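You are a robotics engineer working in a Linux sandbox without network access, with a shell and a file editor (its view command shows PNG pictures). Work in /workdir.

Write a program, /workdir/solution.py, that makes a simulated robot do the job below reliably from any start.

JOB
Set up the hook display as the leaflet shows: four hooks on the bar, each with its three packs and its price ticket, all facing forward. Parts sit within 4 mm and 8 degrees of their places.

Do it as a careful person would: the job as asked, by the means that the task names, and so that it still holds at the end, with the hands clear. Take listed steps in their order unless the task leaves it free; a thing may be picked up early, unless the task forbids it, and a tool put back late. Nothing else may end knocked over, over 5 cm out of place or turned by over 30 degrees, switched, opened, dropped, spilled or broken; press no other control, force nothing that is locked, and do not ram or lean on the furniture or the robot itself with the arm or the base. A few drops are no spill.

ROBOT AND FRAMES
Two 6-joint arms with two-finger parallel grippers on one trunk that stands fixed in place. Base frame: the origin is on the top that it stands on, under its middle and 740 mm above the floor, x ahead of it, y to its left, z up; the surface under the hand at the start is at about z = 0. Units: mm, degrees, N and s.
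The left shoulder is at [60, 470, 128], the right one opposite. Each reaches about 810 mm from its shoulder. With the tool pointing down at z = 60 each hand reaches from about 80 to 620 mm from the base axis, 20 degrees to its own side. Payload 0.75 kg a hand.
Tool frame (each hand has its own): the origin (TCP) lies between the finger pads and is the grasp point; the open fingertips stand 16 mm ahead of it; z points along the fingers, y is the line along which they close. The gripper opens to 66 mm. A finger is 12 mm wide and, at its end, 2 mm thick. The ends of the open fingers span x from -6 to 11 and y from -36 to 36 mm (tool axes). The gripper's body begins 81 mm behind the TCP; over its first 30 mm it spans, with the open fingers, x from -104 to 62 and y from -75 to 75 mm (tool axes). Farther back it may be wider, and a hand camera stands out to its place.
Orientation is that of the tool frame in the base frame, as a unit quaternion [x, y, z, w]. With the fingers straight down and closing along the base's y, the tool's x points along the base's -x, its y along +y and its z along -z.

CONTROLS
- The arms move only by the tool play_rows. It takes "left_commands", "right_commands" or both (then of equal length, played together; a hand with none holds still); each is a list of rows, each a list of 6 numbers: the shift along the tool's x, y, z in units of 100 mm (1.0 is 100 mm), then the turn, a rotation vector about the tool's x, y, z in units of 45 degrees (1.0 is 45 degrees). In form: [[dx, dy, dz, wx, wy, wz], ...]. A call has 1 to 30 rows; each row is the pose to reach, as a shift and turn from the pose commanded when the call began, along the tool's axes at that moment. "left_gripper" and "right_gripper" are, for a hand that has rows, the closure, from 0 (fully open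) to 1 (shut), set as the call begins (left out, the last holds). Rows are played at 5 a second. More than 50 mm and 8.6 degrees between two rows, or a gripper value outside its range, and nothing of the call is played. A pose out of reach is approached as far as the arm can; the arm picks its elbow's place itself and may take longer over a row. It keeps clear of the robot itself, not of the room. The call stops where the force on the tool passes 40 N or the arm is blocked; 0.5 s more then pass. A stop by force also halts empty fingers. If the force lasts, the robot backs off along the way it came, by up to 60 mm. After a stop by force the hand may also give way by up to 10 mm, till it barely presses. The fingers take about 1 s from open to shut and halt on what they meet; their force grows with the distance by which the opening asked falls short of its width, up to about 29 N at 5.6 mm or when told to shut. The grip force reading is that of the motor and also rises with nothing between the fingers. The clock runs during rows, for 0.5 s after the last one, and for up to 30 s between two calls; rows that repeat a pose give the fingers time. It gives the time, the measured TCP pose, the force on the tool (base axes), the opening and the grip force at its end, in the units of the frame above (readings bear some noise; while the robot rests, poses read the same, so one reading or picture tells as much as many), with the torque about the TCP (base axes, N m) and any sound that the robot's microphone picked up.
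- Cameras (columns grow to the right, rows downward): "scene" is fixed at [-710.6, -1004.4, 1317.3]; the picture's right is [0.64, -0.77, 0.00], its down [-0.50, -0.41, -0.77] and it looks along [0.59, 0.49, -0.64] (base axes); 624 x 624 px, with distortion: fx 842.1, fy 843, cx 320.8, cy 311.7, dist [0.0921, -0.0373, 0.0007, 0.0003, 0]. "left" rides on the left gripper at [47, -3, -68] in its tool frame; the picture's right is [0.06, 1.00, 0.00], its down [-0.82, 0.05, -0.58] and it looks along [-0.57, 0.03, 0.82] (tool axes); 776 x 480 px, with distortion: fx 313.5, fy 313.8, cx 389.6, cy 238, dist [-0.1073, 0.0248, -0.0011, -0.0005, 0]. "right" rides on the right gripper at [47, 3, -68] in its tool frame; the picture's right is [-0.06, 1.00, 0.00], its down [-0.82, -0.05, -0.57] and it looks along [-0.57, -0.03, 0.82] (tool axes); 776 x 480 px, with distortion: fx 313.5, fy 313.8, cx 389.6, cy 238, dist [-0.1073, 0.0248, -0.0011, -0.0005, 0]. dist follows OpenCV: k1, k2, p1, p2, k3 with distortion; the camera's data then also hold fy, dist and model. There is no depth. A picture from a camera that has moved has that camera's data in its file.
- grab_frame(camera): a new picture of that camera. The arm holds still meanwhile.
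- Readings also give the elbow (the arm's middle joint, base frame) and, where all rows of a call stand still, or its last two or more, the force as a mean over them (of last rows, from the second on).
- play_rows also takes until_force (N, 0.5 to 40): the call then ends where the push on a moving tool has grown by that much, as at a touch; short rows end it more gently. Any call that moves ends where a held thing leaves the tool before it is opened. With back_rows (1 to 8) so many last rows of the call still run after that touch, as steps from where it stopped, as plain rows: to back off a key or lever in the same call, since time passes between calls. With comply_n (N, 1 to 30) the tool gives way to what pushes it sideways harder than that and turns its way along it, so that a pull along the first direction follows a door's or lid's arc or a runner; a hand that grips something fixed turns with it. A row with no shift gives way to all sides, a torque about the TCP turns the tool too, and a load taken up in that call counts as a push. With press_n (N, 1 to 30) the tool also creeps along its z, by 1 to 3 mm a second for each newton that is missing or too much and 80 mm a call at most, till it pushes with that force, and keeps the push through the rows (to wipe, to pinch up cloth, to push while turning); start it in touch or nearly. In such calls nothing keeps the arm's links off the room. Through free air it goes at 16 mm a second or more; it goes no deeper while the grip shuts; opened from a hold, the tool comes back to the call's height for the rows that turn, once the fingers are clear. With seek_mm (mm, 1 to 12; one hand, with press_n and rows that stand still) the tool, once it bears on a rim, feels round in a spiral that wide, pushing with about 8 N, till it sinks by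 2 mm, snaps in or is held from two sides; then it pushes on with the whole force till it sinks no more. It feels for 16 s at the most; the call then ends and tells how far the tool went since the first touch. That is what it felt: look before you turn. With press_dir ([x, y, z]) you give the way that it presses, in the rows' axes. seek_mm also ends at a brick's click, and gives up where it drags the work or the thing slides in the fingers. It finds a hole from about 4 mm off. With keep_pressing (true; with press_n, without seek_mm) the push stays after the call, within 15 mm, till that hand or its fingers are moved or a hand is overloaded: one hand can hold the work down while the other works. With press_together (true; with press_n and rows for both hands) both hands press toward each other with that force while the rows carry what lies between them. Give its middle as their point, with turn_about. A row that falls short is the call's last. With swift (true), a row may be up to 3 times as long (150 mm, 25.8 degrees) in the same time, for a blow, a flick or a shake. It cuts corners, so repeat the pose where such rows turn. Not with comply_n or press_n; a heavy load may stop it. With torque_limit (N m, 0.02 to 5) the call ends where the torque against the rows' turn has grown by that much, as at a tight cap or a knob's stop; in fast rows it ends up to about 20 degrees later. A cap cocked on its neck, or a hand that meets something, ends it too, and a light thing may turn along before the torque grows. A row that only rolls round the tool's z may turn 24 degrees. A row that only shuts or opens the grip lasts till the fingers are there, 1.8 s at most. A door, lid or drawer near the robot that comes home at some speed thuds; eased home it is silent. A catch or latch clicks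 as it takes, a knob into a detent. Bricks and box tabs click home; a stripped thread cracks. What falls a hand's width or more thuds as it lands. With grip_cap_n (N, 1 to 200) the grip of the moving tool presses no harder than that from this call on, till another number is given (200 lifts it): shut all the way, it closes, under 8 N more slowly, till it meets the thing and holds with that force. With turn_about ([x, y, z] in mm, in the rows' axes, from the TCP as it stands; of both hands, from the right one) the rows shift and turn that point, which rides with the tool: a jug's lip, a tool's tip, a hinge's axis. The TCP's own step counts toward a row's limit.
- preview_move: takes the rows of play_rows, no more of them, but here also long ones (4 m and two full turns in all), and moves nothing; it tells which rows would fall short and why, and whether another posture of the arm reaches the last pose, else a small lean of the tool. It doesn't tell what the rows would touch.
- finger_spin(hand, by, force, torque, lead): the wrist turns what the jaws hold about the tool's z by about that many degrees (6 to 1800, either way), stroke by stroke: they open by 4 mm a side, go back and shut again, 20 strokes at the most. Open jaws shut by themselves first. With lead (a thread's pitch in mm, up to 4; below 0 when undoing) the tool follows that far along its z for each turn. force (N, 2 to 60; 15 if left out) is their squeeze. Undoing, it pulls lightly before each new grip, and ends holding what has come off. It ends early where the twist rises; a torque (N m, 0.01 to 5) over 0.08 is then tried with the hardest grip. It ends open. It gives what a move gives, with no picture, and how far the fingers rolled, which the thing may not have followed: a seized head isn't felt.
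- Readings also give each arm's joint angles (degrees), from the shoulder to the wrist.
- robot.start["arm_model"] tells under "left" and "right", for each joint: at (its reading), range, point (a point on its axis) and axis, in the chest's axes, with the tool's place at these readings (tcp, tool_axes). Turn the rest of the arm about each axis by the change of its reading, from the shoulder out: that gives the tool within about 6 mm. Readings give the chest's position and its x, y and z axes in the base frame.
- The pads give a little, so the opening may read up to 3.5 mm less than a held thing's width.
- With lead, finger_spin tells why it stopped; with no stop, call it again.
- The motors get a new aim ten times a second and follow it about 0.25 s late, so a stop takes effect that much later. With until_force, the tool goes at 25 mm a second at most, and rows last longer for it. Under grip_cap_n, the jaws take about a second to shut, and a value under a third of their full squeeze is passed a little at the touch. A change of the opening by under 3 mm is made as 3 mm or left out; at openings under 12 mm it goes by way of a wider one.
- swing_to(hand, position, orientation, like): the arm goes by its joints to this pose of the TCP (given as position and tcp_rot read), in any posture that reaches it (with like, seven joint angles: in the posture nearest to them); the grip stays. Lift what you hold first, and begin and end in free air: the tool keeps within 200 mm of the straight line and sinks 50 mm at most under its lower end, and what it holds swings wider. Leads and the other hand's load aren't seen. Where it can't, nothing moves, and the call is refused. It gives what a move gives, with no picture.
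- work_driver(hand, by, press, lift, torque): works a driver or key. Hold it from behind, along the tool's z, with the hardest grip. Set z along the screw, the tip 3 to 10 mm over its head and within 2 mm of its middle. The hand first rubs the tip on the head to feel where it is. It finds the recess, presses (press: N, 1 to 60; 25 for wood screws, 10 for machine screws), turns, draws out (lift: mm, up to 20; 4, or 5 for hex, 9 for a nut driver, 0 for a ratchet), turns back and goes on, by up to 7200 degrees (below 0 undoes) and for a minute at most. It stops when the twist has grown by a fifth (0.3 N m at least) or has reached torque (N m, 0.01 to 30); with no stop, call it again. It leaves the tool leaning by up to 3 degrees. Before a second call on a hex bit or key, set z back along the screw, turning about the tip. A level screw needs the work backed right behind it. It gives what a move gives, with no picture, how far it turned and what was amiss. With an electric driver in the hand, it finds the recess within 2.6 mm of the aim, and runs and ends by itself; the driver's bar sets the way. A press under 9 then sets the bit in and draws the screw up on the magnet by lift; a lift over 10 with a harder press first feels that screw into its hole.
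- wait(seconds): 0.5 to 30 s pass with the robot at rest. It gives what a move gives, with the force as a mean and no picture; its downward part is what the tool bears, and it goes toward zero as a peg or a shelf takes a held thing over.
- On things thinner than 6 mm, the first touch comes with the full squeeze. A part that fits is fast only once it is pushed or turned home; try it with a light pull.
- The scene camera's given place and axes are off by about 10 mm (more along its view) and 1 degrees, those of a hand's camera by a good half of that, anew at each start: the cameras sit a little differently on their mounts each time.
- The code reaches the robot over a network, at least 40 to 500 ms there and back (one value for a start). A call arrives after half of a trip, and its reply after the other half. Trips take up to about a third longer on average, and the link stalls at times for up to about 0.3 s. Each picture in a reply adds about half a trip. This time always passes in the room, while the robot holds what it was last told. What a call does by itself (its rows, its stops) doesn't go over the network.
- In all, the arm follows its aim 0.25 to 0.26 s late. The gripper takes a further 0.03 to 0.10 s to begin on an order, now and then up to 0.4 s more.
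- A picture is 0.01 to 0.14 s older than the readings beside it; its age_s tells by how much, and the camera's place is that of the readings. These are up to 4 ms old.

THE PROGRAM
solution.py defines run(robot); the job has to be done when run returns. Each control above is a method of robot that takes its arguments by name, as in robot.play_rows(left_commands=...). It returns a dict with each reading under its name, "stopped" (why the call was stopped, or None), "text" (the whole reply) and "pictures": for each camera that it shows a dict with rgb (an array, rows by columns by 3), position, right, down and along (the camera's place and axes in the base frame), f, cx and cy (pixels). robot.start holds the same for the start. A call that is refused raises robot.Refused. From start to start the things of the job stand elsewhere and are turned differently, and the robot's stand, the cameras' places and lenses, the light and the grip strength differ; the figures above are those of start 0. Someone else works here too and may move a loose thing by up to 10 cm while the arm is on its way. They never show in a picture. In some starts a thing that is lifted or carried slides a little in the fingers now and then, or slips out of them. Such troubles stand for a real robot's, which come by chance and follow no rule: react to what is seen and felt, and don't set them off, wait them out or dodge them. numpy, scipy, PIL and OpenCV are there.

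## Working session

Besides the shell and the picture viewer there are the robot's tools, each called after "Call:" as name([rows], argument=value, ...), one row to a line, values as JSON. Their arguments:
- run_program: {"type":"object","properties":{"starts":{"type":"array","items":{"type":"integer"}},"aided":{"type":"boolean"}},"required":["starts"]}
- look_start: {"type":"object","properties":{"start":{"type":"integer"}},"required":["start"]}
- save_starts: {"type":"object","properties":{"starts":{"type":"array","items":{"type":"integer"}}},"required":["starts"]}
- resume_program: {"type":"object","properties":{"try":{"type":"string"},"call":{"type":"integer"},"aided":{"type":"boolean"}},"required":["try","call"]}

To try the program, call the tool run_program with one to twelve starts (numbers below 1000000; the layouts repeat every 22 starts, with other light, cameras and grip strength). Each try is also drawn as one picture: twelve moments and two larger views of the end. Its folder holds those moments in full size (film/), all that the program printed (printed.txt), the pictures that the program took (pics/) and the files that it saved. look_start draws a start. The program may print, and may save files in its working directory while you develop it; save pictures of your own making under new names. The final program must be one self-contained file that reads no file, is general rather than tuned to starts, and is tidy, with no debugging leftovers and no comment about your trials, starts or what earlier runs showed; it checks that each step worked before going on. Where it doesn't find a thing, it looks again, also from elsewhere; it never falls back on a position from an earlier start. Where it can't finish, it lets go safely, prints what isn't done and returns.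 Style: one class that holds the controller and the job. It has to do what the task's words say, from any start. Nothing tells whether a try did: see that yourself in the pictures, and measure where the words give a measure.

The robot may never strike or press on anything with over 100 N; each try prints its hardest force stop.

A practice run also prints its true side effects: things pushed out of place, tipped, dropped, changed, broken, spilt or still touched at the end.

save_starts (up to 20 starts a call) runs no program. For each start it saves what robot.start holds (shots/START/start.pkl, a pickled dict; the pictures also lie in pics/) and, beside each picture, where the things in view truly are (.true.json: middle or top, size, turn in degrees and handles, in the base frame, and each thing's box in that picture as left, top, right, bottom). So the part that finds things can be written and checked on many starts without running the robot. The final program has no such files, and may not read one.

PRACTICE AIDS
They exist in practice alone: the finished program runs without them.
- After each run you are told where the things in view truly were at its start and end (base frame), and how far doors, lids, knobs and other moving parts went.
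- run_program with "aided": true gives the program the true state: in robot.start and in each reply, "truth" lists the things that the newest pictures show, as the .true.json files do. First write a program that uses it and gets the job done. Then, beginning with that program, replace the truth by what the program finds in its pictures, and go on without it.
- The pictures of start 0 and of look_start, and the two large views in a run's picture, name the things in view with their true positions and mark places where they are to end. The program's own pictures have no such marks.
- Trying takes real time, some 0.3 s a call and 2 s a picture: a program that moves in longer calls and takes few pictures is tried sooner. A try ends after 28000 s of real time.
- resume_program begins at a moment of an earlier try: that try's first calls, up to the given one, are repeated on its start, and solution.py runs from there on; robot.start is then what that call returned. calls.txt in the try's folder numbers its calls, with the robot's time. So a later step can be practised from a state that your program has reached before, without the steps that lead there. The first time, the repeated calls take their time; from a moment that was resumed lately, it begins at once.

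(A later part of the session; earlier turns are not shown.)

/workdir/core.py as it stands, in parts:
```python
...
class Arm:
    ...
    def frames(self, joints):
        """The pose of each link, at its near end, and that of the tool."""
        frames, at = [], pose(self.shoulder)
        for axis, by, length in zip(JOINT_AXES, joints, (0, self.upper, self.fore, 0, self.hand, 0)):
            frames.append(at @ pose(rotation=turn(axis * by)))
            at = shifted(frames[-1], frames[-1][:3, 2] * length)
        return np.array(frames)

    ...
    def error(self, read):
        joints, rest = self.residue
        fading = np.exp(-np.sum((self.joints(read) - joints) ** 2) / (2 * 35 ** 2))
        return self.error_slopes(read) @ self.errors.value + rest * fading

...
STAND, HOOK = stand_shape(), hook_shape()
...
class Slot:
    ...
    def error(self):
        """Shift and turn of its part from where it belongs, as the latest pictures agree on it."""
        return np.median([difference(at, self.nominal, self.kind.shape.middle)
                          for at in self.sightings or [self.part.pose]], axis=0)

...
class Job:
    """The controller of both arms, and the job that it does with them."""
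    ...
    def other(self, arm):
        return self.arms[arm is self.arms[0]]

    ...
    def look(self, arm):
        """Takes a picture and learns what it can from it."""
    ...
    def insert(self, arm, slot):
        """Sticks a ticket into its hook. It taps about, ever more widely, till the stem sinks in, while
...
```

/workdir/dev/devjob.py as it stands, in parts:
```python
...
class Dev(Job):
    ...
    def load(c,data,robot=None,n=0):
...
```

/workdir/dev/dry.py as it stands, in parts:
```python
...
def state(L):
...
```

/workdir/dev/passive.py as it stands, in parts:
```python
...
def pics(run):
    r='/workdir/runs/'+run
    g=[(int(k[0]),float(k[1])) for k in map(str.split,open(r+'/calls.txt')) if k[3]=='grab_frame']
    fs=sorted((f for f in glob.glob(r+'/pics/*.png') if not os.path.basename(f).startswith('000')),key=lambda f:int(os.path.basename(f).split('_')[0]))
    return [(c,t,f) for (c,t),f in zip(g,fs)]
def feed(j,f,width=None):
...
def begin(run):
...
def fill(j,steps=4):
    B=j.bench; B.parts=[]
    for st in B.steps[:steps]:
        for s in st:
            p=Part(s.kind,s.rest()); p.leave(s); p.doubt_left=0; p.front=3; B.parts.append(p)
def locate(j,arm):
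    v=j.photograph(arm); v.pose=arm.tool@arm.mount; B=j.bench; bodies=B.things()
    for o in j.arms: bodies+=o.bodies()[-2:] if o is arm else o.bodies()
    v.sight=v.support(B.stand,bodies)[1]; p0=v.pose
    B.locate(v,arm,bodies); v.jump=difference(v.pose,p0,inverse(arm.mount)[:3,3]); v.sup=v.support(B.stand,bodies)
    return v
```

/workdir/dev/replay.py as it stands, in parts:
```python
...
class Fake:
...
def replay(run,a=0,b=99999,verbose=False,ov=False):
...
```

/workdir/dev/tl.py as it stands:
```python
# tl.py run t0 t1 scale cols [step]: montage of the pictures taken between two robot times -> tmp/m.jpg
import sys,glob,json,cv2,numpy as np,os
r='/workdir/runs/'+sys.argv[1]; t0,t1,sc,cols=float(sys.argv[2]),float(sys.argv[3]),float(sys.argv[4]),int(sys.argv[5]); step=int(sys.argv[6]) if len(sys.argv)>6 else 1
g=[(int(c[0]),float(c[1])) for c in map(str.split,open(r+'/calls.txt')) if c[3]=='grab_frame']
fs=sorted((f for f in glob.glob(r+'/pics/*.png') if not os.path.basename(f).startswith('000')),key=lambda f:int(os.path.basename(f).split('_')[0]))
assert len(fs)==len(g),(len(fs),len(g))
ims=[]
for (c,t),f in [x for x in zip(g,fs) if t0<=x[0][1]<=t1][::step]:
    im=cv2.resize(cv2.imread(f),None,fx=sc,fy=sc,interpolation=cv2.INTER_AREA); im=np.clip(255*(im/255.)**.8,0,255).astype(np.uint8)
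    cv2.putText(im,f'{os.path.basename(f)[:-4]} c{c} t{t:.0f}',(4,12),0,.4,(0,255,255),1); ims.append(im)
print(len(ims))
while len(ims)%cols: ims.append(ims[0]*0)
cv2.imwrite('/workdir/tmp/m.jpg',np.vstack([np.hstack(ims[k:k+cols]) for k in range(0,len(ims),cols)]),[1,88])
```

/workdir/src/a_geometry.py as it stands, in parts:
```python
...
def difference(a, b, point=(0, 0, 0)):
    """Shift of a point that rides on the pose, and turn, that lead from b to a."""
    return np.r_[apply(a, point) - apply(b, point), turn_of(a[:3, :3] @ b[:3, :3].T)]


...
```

```bash
cd /workdir && python dev/tl.py 052_start157 1000 1950 0.24 8 2
```

```text
77
```

View /workdir/tmp/m.jpg

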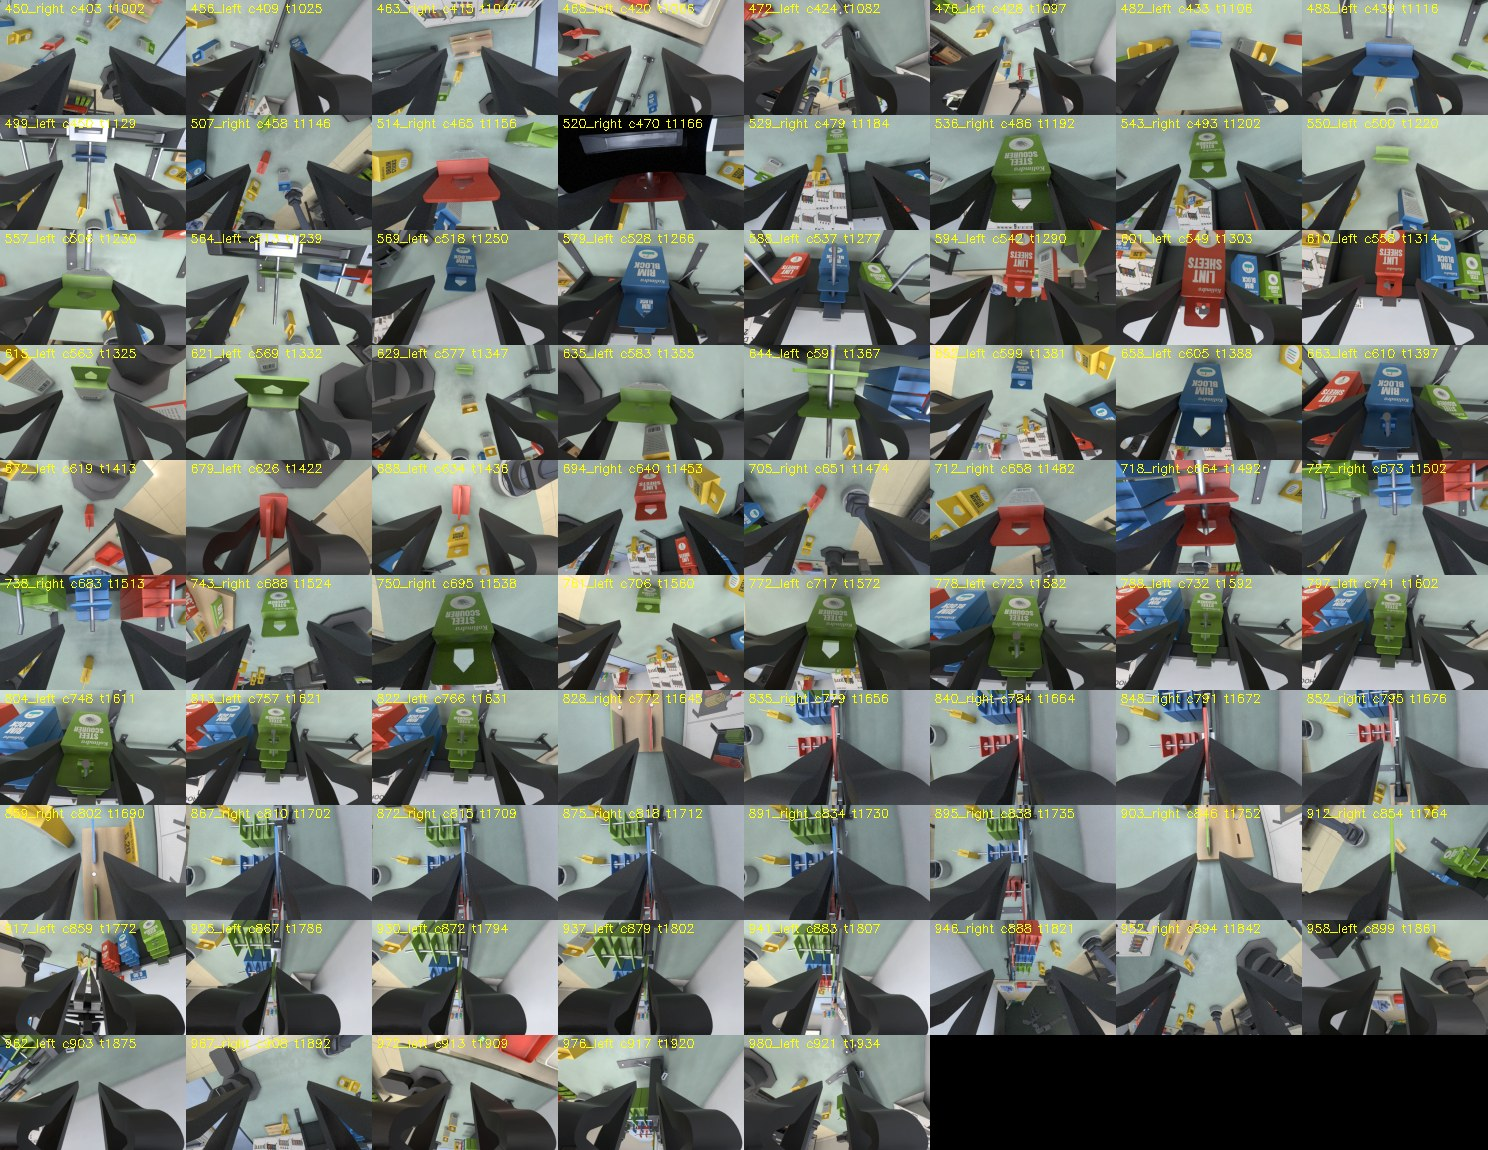

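```bash
cd /workdir && grep -H "CORRECT" runs/0{35,36,37,38,39,40,41}*/log.txt | grep pack | sed 's/runs.//; s/.log.txt//; s/ r[0-9]* c[0-9]*//; s/  */ /g' | cut -c1-110 | awk '{print}' | paste - - | sed 's/| true.*\t/\t/' | cut -c1-210 | head -90
```

```text
038_start112:[525 t1201] CORRECT green pack 3 [-20.6 -0.4 -2.8 0.1 0.8 -2.6]	038_start112:[533 t1218] CORRECT green pack 3 [-20.6 -0.4 -2.8 0.1 0.8 -2.6]
038_start112:[541 t1232] CORRECT green pack 3 [-20.6 -0.4 -2.8 0.1 0.8 -2.6]	038_start115:[377 t811] CORRECT red pack 1 [ 2.2 0.7 -1.4 0.1 0.1 -0. ]
038_start115:[389 t829] CORRECTED red pack 1 [ 0.3 -1. -1.2 -0.4 -0.3 -0.1] 	038_start115:[884 t1821] CORRECT blue pack 1 [ 1.9 0.6 -0.8 0. 0. 0.5]
038_start115:[896 t1839] CORRECTED blue pack 1 [ 0.1 -0.7 -1.1 -0.2 -0.1 0. ] 	038_start115:[1155 t2360] CORRECT yellow pack 1 [-10.2 -4.8 -1.6 4. -2. -0.9]
038_start116:[287 t616] CORRECT green pack 1 [-13.8 0.8 -0.9 1. -0.6 0. ]	038_start116:[299 t630] CORRECTED green pack 1 [-0.2 0. -0.9 -1.5 -0.2 0.1] | true scourer pack [359.0, 70.0, 
038_start116:[484 t951] CORRECT green pack 2 [-2.3 1. -2.1 -0.1 -0.1 -0.5]	038_start116:[498 t968] CORRECTED green pack 2 [-0.4 1.6 -1.9 -0.7 -0.1 -0.7] | true scourer pack [330.0, 69.0
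038_start116:[541 t1052] CORRECT yellow pack 2 [-3.1 0.5 -1.6 -0.1 0. 0.2]	038_start116:[554 t1074] CORRECTED yellow pack 2 [-0.6 0. -1.4 -0.1 -0.1 -0. ] | true display hook [334.0, -20
038_start118:[553 t1111] CORRECT red pack 2 [-10.4 -0.9 -2.1 -0.4 0.3 -0. ]	038_start118:[565 t1126] CORRECTED red pack 2 [ 0.2 0.2 -2.2 0.1 -0.3 -0.1] | true lint sheet pack [382.0, 39.
038_start120:[581 t1262] CORRECT red pack 3 [ 2. 0.4 -2.6 0.2 -0.3 0. ]	038_start120:[594 t1280] CORRECTED red pack 3 [-1.1 -0.8 -1.9 -0. 0.2 -0.5] | true lint sheet pack [353.0, 40.
038_start120:[752 t1550] CORRECT green pack 3 [-2.3 -0.3 -2.6 0. 0. 0.4]	038_start120:[765 t1575] CORRECTED green pack 3 [ 0.8 -0.5 -2.8 -0. 0.1 0. ] | true scourer pack [355.0, 220.0
038_start123:[676 t1436] CORRECT yellow pack 3 [-2.7 0.5 -2.4 -0.1 0. 0.3]	038_start123:[689 t1460] CORRECTED yellow pack 3 [ 0.5 0.6 -2.5 -0.3 0.1 -0.2] | true display hook [384.0, -14
038_start123:[757 t1578] CORRECT red pack 3 [ 1.8 1.3 -2.6 0.3 -1.4 0.3]	038_start123:[769 t1597] CORRECTED red pack 3 [-0.5 0.1 -2.5 -0.2 -0.4 0. ] | true lint sheet pack [353.0, -60
038_start128:[569 t1299] CORRECT green pack 3 [-1.8 1.4 -2.4 0.2 -0.1 -0. ]	038_start128:[581 t1320] CORRECTED green pack 3 [ 0.3 1. -3.3 -0. -0.1 -0. ] | true scourer pack [354.0, 21.0,
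040_start110:[444 t971] CORRECT yellow pack 2 [-2.2 0.2 -1.3 -0.2 0.2 -0. ]	040_start110:[463 t1004] CORRECTED yellow pack 2 [-1.4 -0.7 -1.8 -0.1 -0.4 0.1] | true display hook [384.0, -1
040_start112:[387 t908] CORRECT blue pack 2 [ 2.9 -0.5 -2.8 -0.1 -0.4 -0.3]	040_start112:[399 t926] CORRECTED blue pack 2 [ 1.2 0.2 -1.6 0.2 -0. 0.1] | true rim block pack [383.0, 30.0, 
040_start112:[538 t1210] CORRECT blue pack 3 [-2.1 0.3 -2.6 -0.4 -0.2 0.9]	040_start112:[541 t1216] CORRECTED blue pack 3 [-0.8 -0.3 -2.6 -0.4 -0.4 0.9] | true rim block pack [353.0, 30
040_start112:[556 t1242] CORRECT yellow pack 3 [-2.9 0.6 -2.6 -0.2 -0. -0.2]	040_start112:[567 t1260] CORRECTED yellow pack 3 [-0. 0.5 -2.2 -0.1 -0.2 0.2] | true display hook [384.0, -149
040_start114:[748 t1375] CORRECT green pack 3 [-1.9 -0.3 -2.8 0.1 -0.2 -0.1]	040_start114:[761 t1396] CORRECTED green pack 3 [ 0.1 -0.1 -2.9 0.1 0.2 0. ] | true scourer pack [305.0, 70.0,
040_start115:[362 t714] CORRECT red pack 1 [ 2.1 -1. -1.7 0. -0.8 -0.2]	040_start115:[376 t732] CORRECTED red pack 1 [ 0.6 0.2 -1.2 1.3 -0.2 -0.2] | true lint sheet pack [410.0, -160
040_start115:[490 t920] CORRECT blue pack 3 [-2.3 -0.6 -2.7 -0. -0. 0. ]	040_start115:[501 t936] CORRECTED blue pack 3 [ 1.2 -0.3 -2.3 1.3 0.4 0.3] | true rim block pack [356.0, -70.0
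040_start115:[616 t1144] CORRECT red pack 3 [ 2. -1.4 -2.7 -0.2 -0.2 -0.3]	040_start115:[629 t1167] CORRECTED red pack 3 [-0. -0.6 -3.2 -0.3 0. -0.1] | true lint sheet pack [353.0, -160
040_start115:[629 t1167] CORRECT blue pack 3 [ 2.3 0.3 -2.4 1.2 0. 0.1]	040_start115:[644 t1186] CORRECTED blue pack 3 [-0.6 -0.8 -3. -0. -0.1 -0. ] | true rim block pack [353.0, -71
040_start115:[644 t1186] CORRECT yellow pack 3 [ 1.9 -0.1 -2.6 -0.2 -0.2 0.2]	040_start115:[647 t1192] CORRECTED yellow pack 3 [ 1.8 -0.1 -2.6 -0.2 -0.2 0.2] | true display hook [384.0, -2
040_start115:[680 t1239] CORRECT yellow pack 3 [ 2.2 -0.5 -3. -0.3 -0.3 0.1]	040_start115:[696 t1264] CORRECTED yellow pack 3 [-0.5 -0.3 -2.8 -0.3 -0. -0.1] | true display hook [384.0, -2
040_start117:[542 t1004] CORRECT blue pack 3 [-1.8 -0.8 -2.2 0.2 0. -0.3]	040_start117:[545 t1009] CORRECTED blue pack 3 [-1.5 -0.3 -2.2 0.1 0. -0.2] | true rim block pack [353.0, -70.
040_start121:[509 t1012] CORRECT yellow pack 2 [ 1.9 -0. -1.9 -0. -0.1 -0.3]	040_start121:[514 t1024] CORRECTED yellow pack 2 [ 1.4 0.2 -1.9 -0.1 -0.1 -0.2] | true display hook [384.0, -1
040_start121:[554 t1092] CORRECT red pack 2 [-1.8 -1.3 -1.7 0. -0. 0.1]	040_start121:[567 t1110] CORRECTED red pack 2 [-0. -1.2 -1.8 -0. -0. -0.2] | true lint sheet pack [382.0, -61.
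040_start121:[761 t1430] CORRECT blue pack 3 [ 1.8 0.3 -2.5 0.2 -0.1 0.5]	040_start121:[773 t1452] CORRECTED blue pack 3 [ 0.1 0.4 -2. 0.1 -0.4 -0. ] | true rim block pack [355.0, 30.0
040_start122:[602 t1247] CORRECT yellow pack 3 [-2.3 -0.4 -2.4 -0.1 -0.3 0.2]	040_start122:[605 t1251] CORRECTED yellow pack 3 [-1.5 -0.4 -2.3 -0.1 -0.4 0.1] | true display hook [384.0, -5
040_start122:[625 t1288] CORRECT red pack 3 [ 2.6 1.5 -2.6 0. -0.3 0.5]	040_start122:[638 t1306] CORRECTED red pack 3 [ 0.7 -0.1 -2.7 0.1 -0.1 0. ] | true lint sheet pack [354.0, 40.
040_start123:[611 t1192] CORRECT red pack 3 [-3. 0.2 -1.4 -0. -0.5 0.8]	040_start123:[625 t1214] CORRECTED red pack 3 [-0.7 0.7 -1.8 -0. -0.8 0.2] | true lint sheet pack [353.0, -59.
040_start124:[592 t1184] CORRECT red pack 3 [-2. 0. -2. -0.2 -0.2 -0.7]	040_start124:[606 t1204] CORRECTED red pack 3 [-1.5 -0.1 -2.2 0. 0.2 -0.1] | true lint sheet pack [303.0, -110
041_start204:[501 t954] CORRECT red pack 3 [-3.3 1.4 -2.9 -0. 0.3 0.3]	041_start204:[515 t974] CORRECTED red pack 3 [ 0.1 0.1 -3.3 0.1 -0.1 0.2] | true lint sheet pack [304.0, -110.
041_start204:[699 t1268] CORRECT blue pack 3 [-1.8 -0.9 -2.8 -0.2 -0.3 -0. ]	041_start204:[711 t1287] CORRECTED blue pack 3 [-0.1 -0.4 -2.9 0.1 -0.1 0.1] | true rim block pack [303.0, -20
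041_start206:[838 t1602] CORRECT yellow pack 3 [-1.8 -1.8 -2.7 -0.6 -0.2 0.3]	041_start206:[851 t1620] CORRECTED yellow pack 3 [-0. -0.7 -2.4 0. -0.1 0.1] | true display hook [384.0, -51.0
041_start207:[504 t1256] CORRECT red pack 2 [ 2.2 -0.4 -1.8 0.1 -0.4 -0.1]	041_start207:[507 t1262] CORRECTED red pack 2 [ 1.8 -0.6 -1.8 0. -0.4 -0. ] | true lint sheet pack [383.0, -60
041_start207:[589 t1443] CORRECT red pack 3 [-2.2 -0.9 -3.1 0. -0.1 0.2]	041_start207:[601 t1464] CORRECTED red pack 3 [-0.6 -0.4 -2.7 -0.1 -0.2 0.3] | true lint sheet pack [354.0, -6
041_start207:[682 t1650] CORRECT yellow pack 2 [ 4.1 -0.8 -2.7 0.4 -0.2 0.3]	041_start207:[696 t1676] CORRECTED yellow pack 2 [ 0.5 -0.5 -2.2 -0.3 -0.1 -0.1] | true display hook [384.0, -
041_start208:[527 t1113] CORRECT blue pack 3 [-16.1 0.4 -2.4 -0.3 1.9 0.9]	041_start208:[539 t1127] CORRECTED blue pack 3 [ 0.8 0.6 -2.8 0.7 -0.5 0.1] | true rim block pack [354.0, 130.
041_start208:[602 t1264] CORRECT red pack 3 [ 1.8 0.6 -2.3 0.4 -0.2 0.3]	041_start208:[606 t1272] CORRECTED red pack 3 [ 1.7 0.5 -2.3 0.3 -0.2 0.3] | true lint sheet pack [355.0, 40.0
041_start208:[629 t1322] CORRECT red pack 3 [ 1.8 -0.2 -2.4 0. 0.1 0.2]	041_start208:[633 t1330] CORRECTED red pack 3 [ 1.4 -0.7 -2.3 -0. 0.1 0.2] | true lint sheet pack [355.0, 40.0
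041_start208:[633 t1330] CORRECT green pack 3 [-2. 0.2 -2.5 0.3 0.1 0. ]	041_start208:[637 t1337] CORRECTED green pack 3 [-1.7 0.2 -2.5 -0. 0.1 -0.1] | true scourer pack [352.0, 220.0
041_start208:[760 t1546] CORRECT green pack 3 [-2.2 -0.9 -2.7 0.1 -0. 0.3]	041_start208:[774 t1574] CORRECTED green pack 3 [ 0.3 -0.6 -2.7 -0.2 0.1 0.1] | true scourer pack [354.0, 220.
041_start216:[627 t1266] CORRECT green pack 3 [-1.9 -1. -2.7 0.2 -0.1 -0. ]	041_start216:[638 t1281] CORRECTED green pack 3 [-0.1 -0.8 -3.6 -0.1 0.2 -0. ] | true scourer pack [353.0, 19.
041_start218:[638 t1171] CORRECT yellow pack 3 [-2.2 0.2 -2.7 -0.1 -0.1 0. ]	041_start218:[650 t1184] CORRECTED yellow pack 3 [-0.1 -0.1 -3.2 -0.1 0.8 -0.1] | true display hook [384.0, -1
041_start218:[754 t1350] CORRECT yellow pack 3 [ 2.7 -0.3 -2.5 -0.2 -0.3 -0.1]	041_start218:[767 t1372] CORRECTED yellow pack 3 [-1.8 0.5 -2.9 0.1 -0. 0. ] | true display hook [384.0, -199.
041_start218:[767 t1372] CORRECT red pack 3 [ 1.9 -0. -2.6 -0. -0.2 -0.3]	041_start218:[770 t1376] CORRECTED red pack 3 [ 0.8 0. -2.7 -0. -0.1 -0.3] | true lint sheet pack [354.0, -110
041_start218:[873 t1521] CORRECT yellow pack 3 [-1.9 0.8 -2.9 0.2 -0.1 0.2]	041_start218:[884 t1536] CORRECTED yellow pack 3 [ 0.6 0.1 -3.2 -0. 0.2 -0. ] | true display hook [384.0, -199
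041_start219:[484 t999] CORRECT blue pack 2 [ 3.6 5.9 -1.8 0.3 -0.2 0.6]	041_start219:[497 t1016] CORRECTED blue pack 2 [-0.3 0. -2.3 -0.1 0.1 -0.1] | true rim block pack [381.0, 130.
041_start219:[497 t1016] CORRECT red pack 2 [ 1.8 -1.1 -1.9 -0.2 0. 0. ]	041_start219:[509 t1031] CORRECTED red pack 2 [-0.2 -1.2 -1.8 -0. 0.1 -0.2] | true lint sheet pack [381.0, 39.
041_start235:[484 t1149] CORRECT green pack 2 [-1.8 1.6 -1.4 -0.2 -0.4 1.5]	041_start235:[487 t1154] CORRECTED green pack 2 [-1.8 1.6 -1.5 -0.2 -0.4 1.5] | true scourer pack [380.0, 121.
041_start235:[509 t1195] CORRECT green pack 2 [-1.9 2.1 -1.9 -0.2 -0.3 1.6]	041_start235:[521 t1214] CORRECTED green pack 2 [-0.1 0.8 -2.3 0. 0.4 0.1] | true scourer pack [382.0, 121.0, 
041_start235:[790 t1703] CORRECT green pack 3 [ 2.3 1.3 -2.8 0.7 -0.3 -0.1]	041_start235:[804 t1727] CORRECTED green pack 3 [ 0.2 1.2 -3. -0.2 0.1 0.1] | true scourer pack [354.0, 121.0,grep: runs/036*/log.txt: No such file or directory
```

```bash
cd /workdir && cat > tmp/p161.py <<'E'
import sys; sys.path.insert(0,'/workdir/dev')
from passive import *
run='052_start161'; f0='tmp/p161.pkl'; N=60
if not os.path.exists(f0):
    j,P=begin(run)
    for c,t,f in P[:10]: j.look(feed(j,f,66))
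    j.bench.parts=[]; P=P[:-N]
    for k,(c,t,f) in enumerate(P):
        if k==len(P)-12: fill(j)
        if k<10 or k<len(P)-12 and c%4: continue
        arm=feed(j,f); j.other(arm).read=j.other(arm).frames(j.other(arm).parked)[5]; locate(j,arm)
    d=Dev.__new__(Dev); vars(d).update(vars(j)); open(f0,'wb').write(d.state())
d=Dev.load(f0); j=Job.__new__(Job); vars(j).update(vars(d)); j.robot=replay.Fake()
for c,t,f in pics(run)[-N:]:
    arm=feed(j,f); j.bench.missing=lambda:[]
    v=j.look(arm); s=j.bench.slots[3]
    print(c,t,arm.name,arm.width,v.located,s.part and s.part.seen==v.number,s.part and difference(s.part.pose,s.nominal,HOOK.middle),s.part and s.error(),[x.done for x in j.bench.slots[:4]])
E
python tmp/p161.py; python dev/tl.py 052_start161 1000 1950 0.24 8 1
```

```text
origin [ 438.9 -112.3   -0. ] [array([ 0.2,  3.1,  7.9,  0. , -0.4, -0.6]), array([-1.3,  3.4,  0.3, -0.4,  0.3, -0.1])]
554 1052.2 left 25 False False [-0.1  0.  -1.7  0.  -1.9  0. ] [-0.1  0.  -1.7  0.  -1.9  0. ] [np.True_, np.True_, np.True_, np.True_]
556 1055.8 left 25 False False [-0.1  0.  -1.7  0.  -1.9  0. ] [-0.1  0.  -1.7  0.  -1.9  0. ] [np.True_, np.True_, np.True_, np.True_]
561 1061.7 left 38 False False [-0.1  0.  -1.7  0.  -1.9  0. ] [-0.1  0.  -1.7  0.  -1.9  0. ] [np.True_, np.True_, np.True_, np.True_]
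564 1067.4 left 66 True False [-0.1  0.  -1.7  0.  -1.9  0. ] [-0.1  0.  -1.7  0.  -1.9  0. ] [np.True_, np.True_, np.True_, np.True_]
566 1069.5 left 66 False False [-0.1  0.  -1.7  0.  -1.9  0. ] [-0.1  0.  -1.7  0.  -1.9  0. ] [np.True_, np.True_, np.True_, np.True_]
570 1074.0 left 49 False False [-0.1  0.  -1.7  0.  -1.9  0. ] [-0.1  0.  -1.7  0.  -1.9  0. ] [np.True_, np.True_, np.True_, np.True_]
572 1079.6 left 49 True False [-0.1  0.  -1.7  0.  -1.9  0. ] [-0.1  0.  -1.7  0.  -1.9  0. ] [np.True_, np.True_, np.True_, np.True_]
576 1084.6 left 49 False False [-0.1  0.  -1.7  0.  -1.9  0. ] [-0.1  0.  -1.7  0.  -1.9  0. ] [np.True_, np.True_, np.True_, np.True_]
582 1090.9 left 66 True False [-0.1  0.  -1.7  0.  -1.9  0. ] [-0.1  0.  -1.7  0.  -1.9  0. ] [np.True_, np.True_, np.True_, np.True_]
586 1102.7 right 66 True False [-0.1  0.  -1.7  0.  -1.9  0. ] [-0.1  0.  -1.7  0.  -1.9  0. ] [np.True_, np.True_, np.True_, np.True_]
589 1105.5 right 25 True False [-0.1  0.  -1.7  0.  -1.9  0. ] [-0.1  0.  -1.7  0.  -1.9  0. ] [np.True_, np.True_, np.True_, np.True_]
593 1109.8 right 2.6 True False [-0.1  0.  -1.7  0.  -1.9  0. ] [-0.1  0.  -1.7  0.  -1.9  0. ] [np.True_, np.True_, np.True_, np.True_]
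595 1114.4 right 2.6 True True [ 1.1  1.5 -2.6 -3.9  1.3  0.2] [ 1.1  1.5 -2.6 -3.9  1.3  0.2] [np.True_, np.True_, np.True_, np.True_]
599 1122.6 left 66 True True [ 1.1  1.5 -2.6 -3.9  1.3  0.2] [ 0.4  0.8 -2.1 -1.9 -0.2  0.1] [np.True_, np.True_, np.True_, np.True_]
601 1124.8 right 2.6 True True [-0.2  1.8 -1.7  0.  -2.3 -0.1] [-0.2  1.5 -1.7  0.  -1.6 -0. ] [np.True_, np.True_, np.True_, np.True_]
602 1125.5 left 66 True True [-0.2  1.8 -1.7  0.  -2.3 -0.1] [-0.2  0.8 -1.7  0.  -1.6  0. ] [np.True_, np.True_, np.True_, np.True_]
604 1128.1 right 2.6 True True [-0.1  1.9 -1.7  0.  -2.1 -0.2] [-0.2  1.5 -1.7  0.  -1.6 -0. ] [np.True_, np.True_, np.True_, np.True_]
605 1128.6 left 66 True True [-0.1  1.9 -1.7  0.  -2.1 -0.2] [-0.2  0.1 -1.7  0.  -1.6 -0. ] [np.True_, np.True_, np.True_, np.True_]
610 1135.0 right 2.6 True True [ 0.   0.4 -1.6 -0.1 -2.1  0.1] [-0.2  0.4 -1.7  0.  -2.1  0.1] [np.True_, np.True_, np.True_, np.True_]
611 1135.6 left 66 True True [ 0.   0.4 -1.6 -0.1 -2.1  0.1] [-0.1 -0.1 -1.6  0.  -1.6  0.1] [np.True_, np.True_, np.True_, np.True_]
614 1140.3 right 25 True True [-0.4  0.5 -1.7  0.1 -1.7 -0. ] [-0.1  0.4 -1.6  0.  -1.7  0.1] [np.True_, np.True_, np.True_, np.True_]
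619 1153.1 right 66 True False [-0.4  0.5 -1.7  0.1 -1.7 -0. ] [-0.1  0.4 -1.6  0.  -1.7  0.1] [np.True_, np.True_, np.True_, np.True_]
622 1155.9 right 25 True False [-0.4  0.5 -1.7  0.1 -1.7 -0. ] [-0.1  0.4 -1.6  0.  -1.7  0.1] [np.True_, np.True_, np.True_, np.True_]
626 1160.2 right 2.6 True False [-0.4  0.5 -1.7  0.1 -1.7 -0. ] [-0.1  0.4 -1.6  0.  -1.7  0.1] [np.True_, np.True_, np.True_, np.True_]
629 1166.1 right 2.6 False True [-0.4  0.5 -1.7  0.1 -1.7 -0. ] [-0.1  0.4 -1.6  0.  -1.7  0.1] [np.True_, np.True_, np.True_, np.True_]
632 1172.2 left 66 True True [-0.4  0.5 -1.7  0.1 -1.7 -0. ] [-0.1 -0.1 -1.6  0.  -1.7  0.1] [np.True_, np.True_, np.True_, np.True_]
634 1174.9 right 2.6 True True [-0.4  0.5 -1.7  0.1 -1.7 -0. ] [-0.1  0.4 -1.6  0.  -2.  -0. ] [np.True_, np.True_, np.True_, np.True_]
635 1175.4 left 66 True True [-0.4  0.5 -1.7  0.1 -1.7 -0. ] [-0.1 -0.4 -1.6  0.  -2.  -0.3] [np.True_, np.True_, np.True_, np.True_]
650 1190.7 right 2.6 False True [-0.4  0.5 -1.7  0.1 -1.7 -0. ] [-0.1 -0.4 -1.6  0.  -2.  -0.3] [np.True_, np.True_, np.True_, np.True_]
651 1191.3 left 66 True True [-0.4  0.5 -1.7  0.1 -1.7 -0. ] [-0.1 -0.3 -1.6  0.  -2.  -0.3] [np.True_, np.True_, np.True_, np.True_]
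656 1197.5 right 2.6 True True [-0.4  0.5 -1.7  0.1 -1.7 -0. ] [-0.1 -0.3 -1.6  0.  -2.  -0.3] [np.True_, np.True_, np.True_, np.True_]
657 1198.1 left 66 True True [-0.4  0.5 -1.7  0.1 -1.7 -0. ] [-0.1 -0.2 -1.7  0.  -1.9 -0.3] [np.True_, np.True_, np.True_, np.True_]
660 1202.7 right 25 True True [-0.3  1.1 -1.7  0.1 -1.9 -0.3] [-0.1 -0.2 -1.7  0.  -1.9 -0.3] [np.True_, np.True_, np.True_, np.True_]
664 1213.4 right 66 True False [-0.3  1.1 -1.7  0.1 -1.9 -0.3] [-0.1 -0.2 -1.7  0.  -1.9 -0.3] [np.True_, np.True_, np.True_, np.True_]
667 1216.6 right 25 True False [-0.3  1.1 -1.7  0.1 -1.9 -0.3] [-0.1 -0.2 -1.7  0.  -1.9 -0.3] [np.True_, np.True_, np.True_, np.True_]
671 1220.9 right 2.6 True False [-0.3  1.1 -1.7  0.1 -1.9 -0.3] [-0.1 -0.2 -1.7  0.  -1.9 -0.3] [np.True_, np.True_, np.True_, np.True_]
674 1227.8 right 2.6 False False [-0.3  1.1 -1.7  0.1 -1.9 -0.3] [-0.1 -0.2 -1.7  0.  -1.9 -0.3] [np.True_, np.True_, np.True_, np.True_]
677 1233.3 left 66 True True [-0.3  1.1 -1.7  0.1 -1.9 -0.3] [-0.1 -0.2 -1.7  0.  -1.9 -0.3] [np.True_, np.True_, np.True_, np.True_]
679 1235.9 right 2.6 True False [-0.3  1.1 -1.7  0.1 -1.9 -0.3] [-0.1 -0.2 -1.7  0.  -1.9 -0.3] [np.True_, np.True_, np.True_, np.True_]
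680 1236.7 left 66 True True [-0.3  1.1 -1.7  0.1 -1.9 -0.3] [-0.1 -0.2 -1.7  0.  -1.9 -0.3] [np.True_, np.True_, np.True_, np.True_]
686 1243.9 right 2.6 True False [-0.3  1.1 -1.7  0.1 -1.9 -0.3] [-0.1 -0.2 -1.7  0.  -1.9 -0.3] [np.True_, np.True_, np.True_, np.True_]
687 1244.5 left 66 True True [-0.3  1.1 -1.7  0.1 -1.9 -0.3] [-0.1 -0.2 -1.7  0.  -1.9 -0.3] [np.True_, np.True_, np.True_, np.True_]
690 1249.0 right 25 True True [-0.3  1.1 -1.7  0.1 -1.9 -0.3] [-0.2  0.1 -1.7  0.  -1.9 -0.3] [np.True_, np.True_, np.True_, np.True_]
694 1261.0 right 66 True False [-0.3  1.1 -1.7  0.1 -1.9 -0.3] [-0.2  0.1 -1.7  0.  -1.9 -0.3] [np.True_, np.True_, np.True_, np.True_]
697 1263.7 right 25 True False [-0.3  1.1 -1.7  0.1 -1.9 -0.3] [-0.2  0.1 -1.7  0.  -1.9 -0.3] [np.True_, np.True_, np.True_, np.True_]
704 1270.4 right 2.6 True False [-0.3  1.1 -1.7  0.1 -1.9 -0.3] [-0.2  0.1 -1.7  0.  -1.9 -0.3] [np.True_, np.True_, np.True_, np.True_]
707 1276.9 right 2.6 True False [-0.3  1.1 -1.7  0.1 -1.9 -0.3] [-0.2  0.1 -1.7  0.  -1.9 -0.3] [np.True_, np.True_, np.True_, np.True_]
709 1278.3 right 2.6 True False [-0.3  1.1 -1.7  0.1 -1.9 -0.3] [-0.2  0.1 -1.7  0.  -1.9 -0.3] [np.True_, np.True_, np.True_, np.True_]
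711 1282.4 left 66 True False [-0.3  1.1 -1.7  0.1 -1.9 -0.3] [-0.2  0.1 -1.7  0.  -1.9 -0.3] [np.True_, np.True_, np.True_, np.True_]
714 1285.7 left 25 True False [-0.3  1.1 -1.7  0.1 -1.9 -0.3] [-0.2  0.1 -1.7  0.  -1.9 -0.3] [np.True_, np.True_, np.True_, np.True_]
719 1292.2 left 2.6 True False [-0.3  1.1 -1.7  0.1 -1.9 -0.3] [-0.2  0.1 -1.7  0.  -1.9 -0.3] [np.True_, np.True_, np.True_, np.True_]
722 1300.0 left 2.6 True None None None [np.True_, np.True_, np.True_, False]
725 1305.4 right 66 True None None None [np.True_, np.True_, np.True_, False]
727 1308.1 left 2.6 True None None None [np.True_, np.True_, np.True_, False]
728 1308.6 right 66 True None None None [np.True_, np.True_, np.True_, False]
734 1315.8 left 2.6 True None None None [np.True_, np.True_, np.True_, False]
735 1316.3 right 66 True None None None [np.True_, np.True_, np.True_, False]
738 1320.4 left 25 True None None None [np.True_, np.True_, np.True_, False]
741 1328.2 right 66 True None None None [np.True_, np.True_, np.True_, False]
743 1336.6 right 66 True None None None [np.True_, np.True_, np.True_, False]
68
```

View /workdir/tmp/m.jpg

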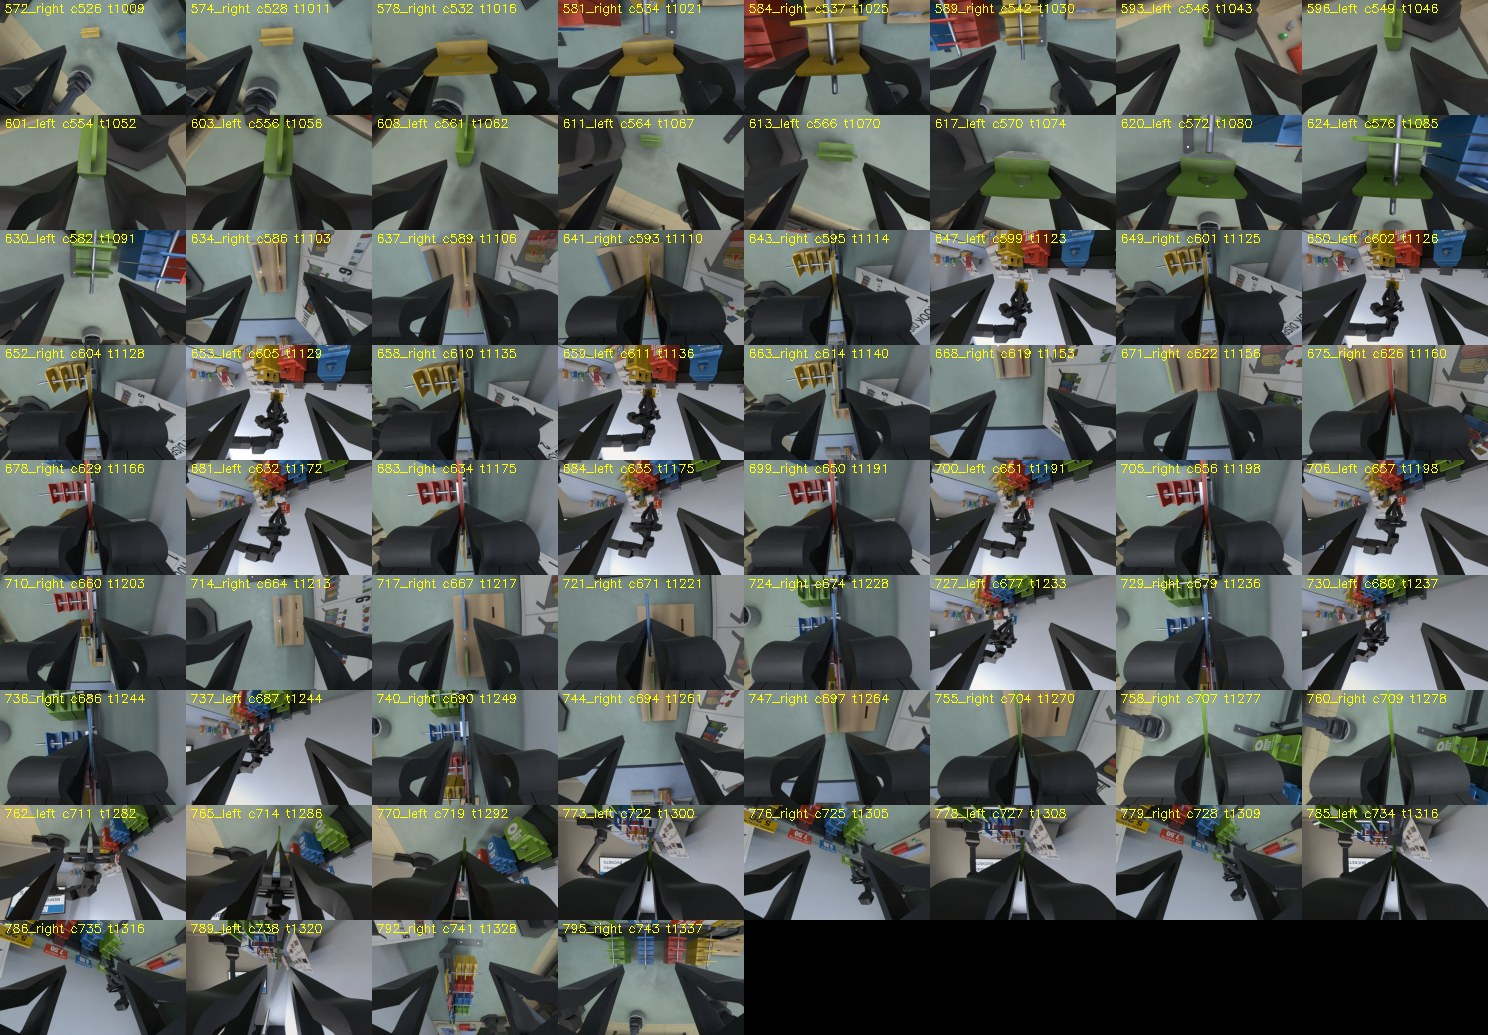

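```bash
cd /workdir && cat dev/tk.sh; cat dev/tk*.py | head -120; sed -n '/^def fit/,$p' src/c_vision.py
```

```text
#!/bin/bash
cd /workdir; python dev/tk.py 0 2 > tmp/tk$1.a & python dev/tk.py 1 2 > tmp/tk$1.b; wait; sort tmp/tk$1.[ab] > tmp/tk$1.txt
python - <<F
import numpy as np; np.set_printoptions(precision=2,suppress=True)
L=[l.split() for l in open('tmp/tk$1.txt')]; A=np.array([l[5:] for l in L],float)
print(len(L),'taps',np.bincount([int(l[3]) for l in L])); print('mean',A.mean(0)); print('std ',A.std(0)); print('unlocated',sum('0' in l[4] for l in L),'unseen',sum('?' in l[4] for l in L))
for l,a in zip(L,A):
    if max(abs(a[[0,3]]))>1.5 or max(abs(a[[1,4]]))>2.3 or '?' in l[4]: print(*l)
F
# tk.py k n : replays the looks of logged ticket insertions; error of the estimate when the stem is truly in the socket
from devjob import *
import replay,glob,re
def episodes():
    for r in sorted(glob.glob('runs/04[01]_start*')):
        cur=None
        for l in open(r+'/log.txt'):
            if l[0]!='[': continue
            n=int(l[1:].split()[0])
            m=re.search(r'MOVE (\w+) \w+ ticket .*-> (\w+ ticket)',l)
            if 'MOVE' in l or 'SETBACK' in l: cur=dict(run=r[5:],arm=m[1],slot=m[2],looks=[],taps=0) if m else None
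            elif cur and 'watch=' in l: cur['looks']+=[cur['last'],n]
            elif cur and 'inhand=' in l: cur['last']=n
            elif cur and 'lower to' in l and '+9 ' in l: cur['taps']+=1
            elif cur and 'PUT' in l: yield cur; cur=None
def one(e):
    j=None; grips=[]; loc=''
    for n in e['looks']:
        name,pic,st,tr=replay.getlook(f'runs/{e["run"]}/st/look{n:04d}.pkl'); s=Dev.load(st,None,n)
        if j is None: j=s; j.robot=replay.Fake(); j.photograph=lambda arm:Job.photograph(j,arm)
        for x,y in zip(j.arms,s.arms): x.read,x.width=y.read,y.width
        H=j.arms[e['arm']=='right']; H.load.pose=H.tool@inverse(H.grip.tool)
        j.robot.pic=pic; v=Job.look(j,j.arms[name=='right']); loc+=str(int(v.located))
        if name!=e['arm']: grips.append(H.grip.tool); loc+='' if H.load.seen==v.number else '?'
    slot=next(s for s in j.bench.slots if s.name==e['slot'])
    E=[difference(H.tool@inverse(g),slot.rest(),H.load.kind.point) for g in (grips[min(1,len(grips)-1)],grips[-1])]
    print(e['run'],e['arm'][0],e['slot'][:1],e['taps'],loc[-10:],*np.round(np.r_[E[0][:3],E[1]],1),flush=True)
if __name__=='__main__':
    for e in list(episodes())[int(sys.argv[1])::int(sys.argv[2])]: one(e)
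def fit(views, bodies, others=(), reaches=(8, 5, 3, 2, 2), gap=3.0):
    """Moves the loosened views and bodies till the bodies' edges lie on those in the pictures."""
    loose = [item for item in (*views, *bodies) if item.spread is not None]
    slot = {id(item): slice(6 * k, 6 * k + 6) for k, item in enumerate(loose)}
    everything = list(bodies) + [b for b in others if b not in bodies]
    normal_matrix = np.zeros((6 * len(loose),) * 2)
    for reach in reaches:
        matches = []
        for view, body in itertools.product(views, bodies):
            if view.spread is None and body.spread is None:
                continue
            index, outline = view.edges(body, everything, gap)
            if len(index) > 3:
                _, pixels, normals = view.trace(body, index)
                offset, strength = view.search(pixels, normals, reach)
                matches.append((view, body, body.shape.points[index], normals,
                                (pixels * normals).sum(1) + offset, strength * np.where(outline, 1, 0.7)))
        for scale in (0.6 * reach, 0.4 * reach, 0.3 * reach):
            normal_matrix = np.zeros((6 * len(loose),) * 2)
            pull = np.zeros(6 * len(loose))
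            for item in loose:
                k = slot[id(item)]
                normal_matrix[k, k] = np.diag(item.spread ** -2.0)
                pull[k] = difference(item.anchor, item.pose, item.pivot) / item.spread ** 2
            for view, body, local, normals, found, strength in matches:
                points = apply(body.pose, local)
                pixels, depth = view.project(points)
                miss = found - (pixels * normals).sum(1)
                weight = strength / (1 + (miss / scale) ** 2) ** 2 / (0.6 * reach) ** 2
                lean = -((pixels - view.centre) * normals).sum(1) / view.f
                slope = np.c_[normals, lean] @ view.pose[:3, :3].T * (view.f / np.maximum(depth, 10))[:, None]
                rows = [(slot[id(item)], sign * np.c_[slope, np.radians(
                            np.cross(points - apply(item.pose, item.pivot), slope))])
                        for item, sign in ((view, -1), (body, 1)) if item.spread is not None]
                for k, a in rows:
                    pull[k] += a.T @ (weight * miss)
                    for j, b in rows:
                        normal_matrix[k, j] += a.T @ (weight[:, None] * b)
            step = np.linalg.solve(normal_matrix, pull)
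            for item in loose:
                item.pose = nudged(item.pose, step[slot[id(item)]], apply(item.pose, item.pivot))
    doubt = np.linalg.inv(normal_matrix)
    for item in loose:
        item.doubt = doubt[slot[id(item)], slot[id(item)]]


def hunt(view, item, bodies, others=(), tries=3):
    """Searches the spread of a loosened item (the view or one body) for the pose that the picture
    supports best, and leaves the item there. Returns that support."""
    everything = list(bodies) + [b for b in others if b not in bodies]
    dice = np.random.default_rng(0)
    traces = [view.trace(b, view.edges(b, everything, 4.0)[0]) for b in bodies]
    points, pixels, normals = (np.vstack([t[k] for t in traces]) for k in range(3))
    if len(points) < 10:
        return 0.0
    keep = dice.permutation(len(points))[:260]
    points, pixels, normals = points[keep], pixels[keep], normals[keep]
    start, pivot = item.pose, apply(item.pose, item.pivot)
    sign = -0.1 if item is view else 0.1
    motion = np.array([(view.project(apply(nudged(np.eye(4), sign * e, pivot), points))[0] - pixels) * 10
                       for e in np.eye(6)])
    effect = np.einsum('kni,ni->kn', motion, normals)
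    effect = effect @ effect.T / len(points)
    offset = difference(start, item.anchor, item.pivot)
    steps = np.vstack([np.zeros(6), dice.normal(size=(2500, 6)) * item.spread - offset])
    for shrink, blur in ((8, 7), (8, 4), (4, 3), (4, 2), (2, 1.2), (2, 0)):
        moved = pixels.astype(np.float32) + (steps @ motion.reshape(6, -1)).astype(np.float32).reshape(
            len(steps), -1, 2)
        score = view.ridge_score(moved, normals, shrink).mean(1)
        score -= 0.003 * (((steps + offset) / item.spread) ** 2).sum(1)
        leaders = []
        for k in np.argsort(-score)[:400]:
            gaps = steps[k] - np.array(leaders).reshape(-1, 6)
            if (np.einsum('ni,ij,nj->n', gaps, effect, gaps) > (blur or 3) ** 2).all():
                leaders.append(steps[k])
                if len(leaders) == 20:
                    break
        steps = np.array(leaders)
        if blur:
            scatter = np.linalg.inv(np.diag(3 / item.spread ** 2) + 4 * effect / blur ** 2)
            jitter = dice.multivariate_normal(np.zeros(6), scatter, (len(steps), 70))
            steps = np.vstack([steps, (steps[:, None] + jitter).reshape(-1, 6)])
    held = [(x, x.spread) for x in (view, *bodies) if x is not item]
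    for x, _ in held:
        x.spread = None
    results = []
    for step in steps[:tries]:
        item.pose = nudged(start, step, pivot)
        fit([view], bodies, others, (5, 3, 2, 2))
        found = np.array([view.support(b, everything) for b in bodies])
        total = found[:, 0] @ found[:, 1]
        stray = ((difference(item.pose, item.anchor, item.pivot) / item.spread) ** 2).sum()
        share = total / max(found[:, 1].sum(), 1)
        results.append((total / (found[:, 1].sum() + 20) - 0.003 * stray, share, item.pose, item.doubt))
    for x, spread in held:
        x.spread = spread
    _, share, item.pose, item.doubt = max(results, key=lambda r: r[0])
    return share
```

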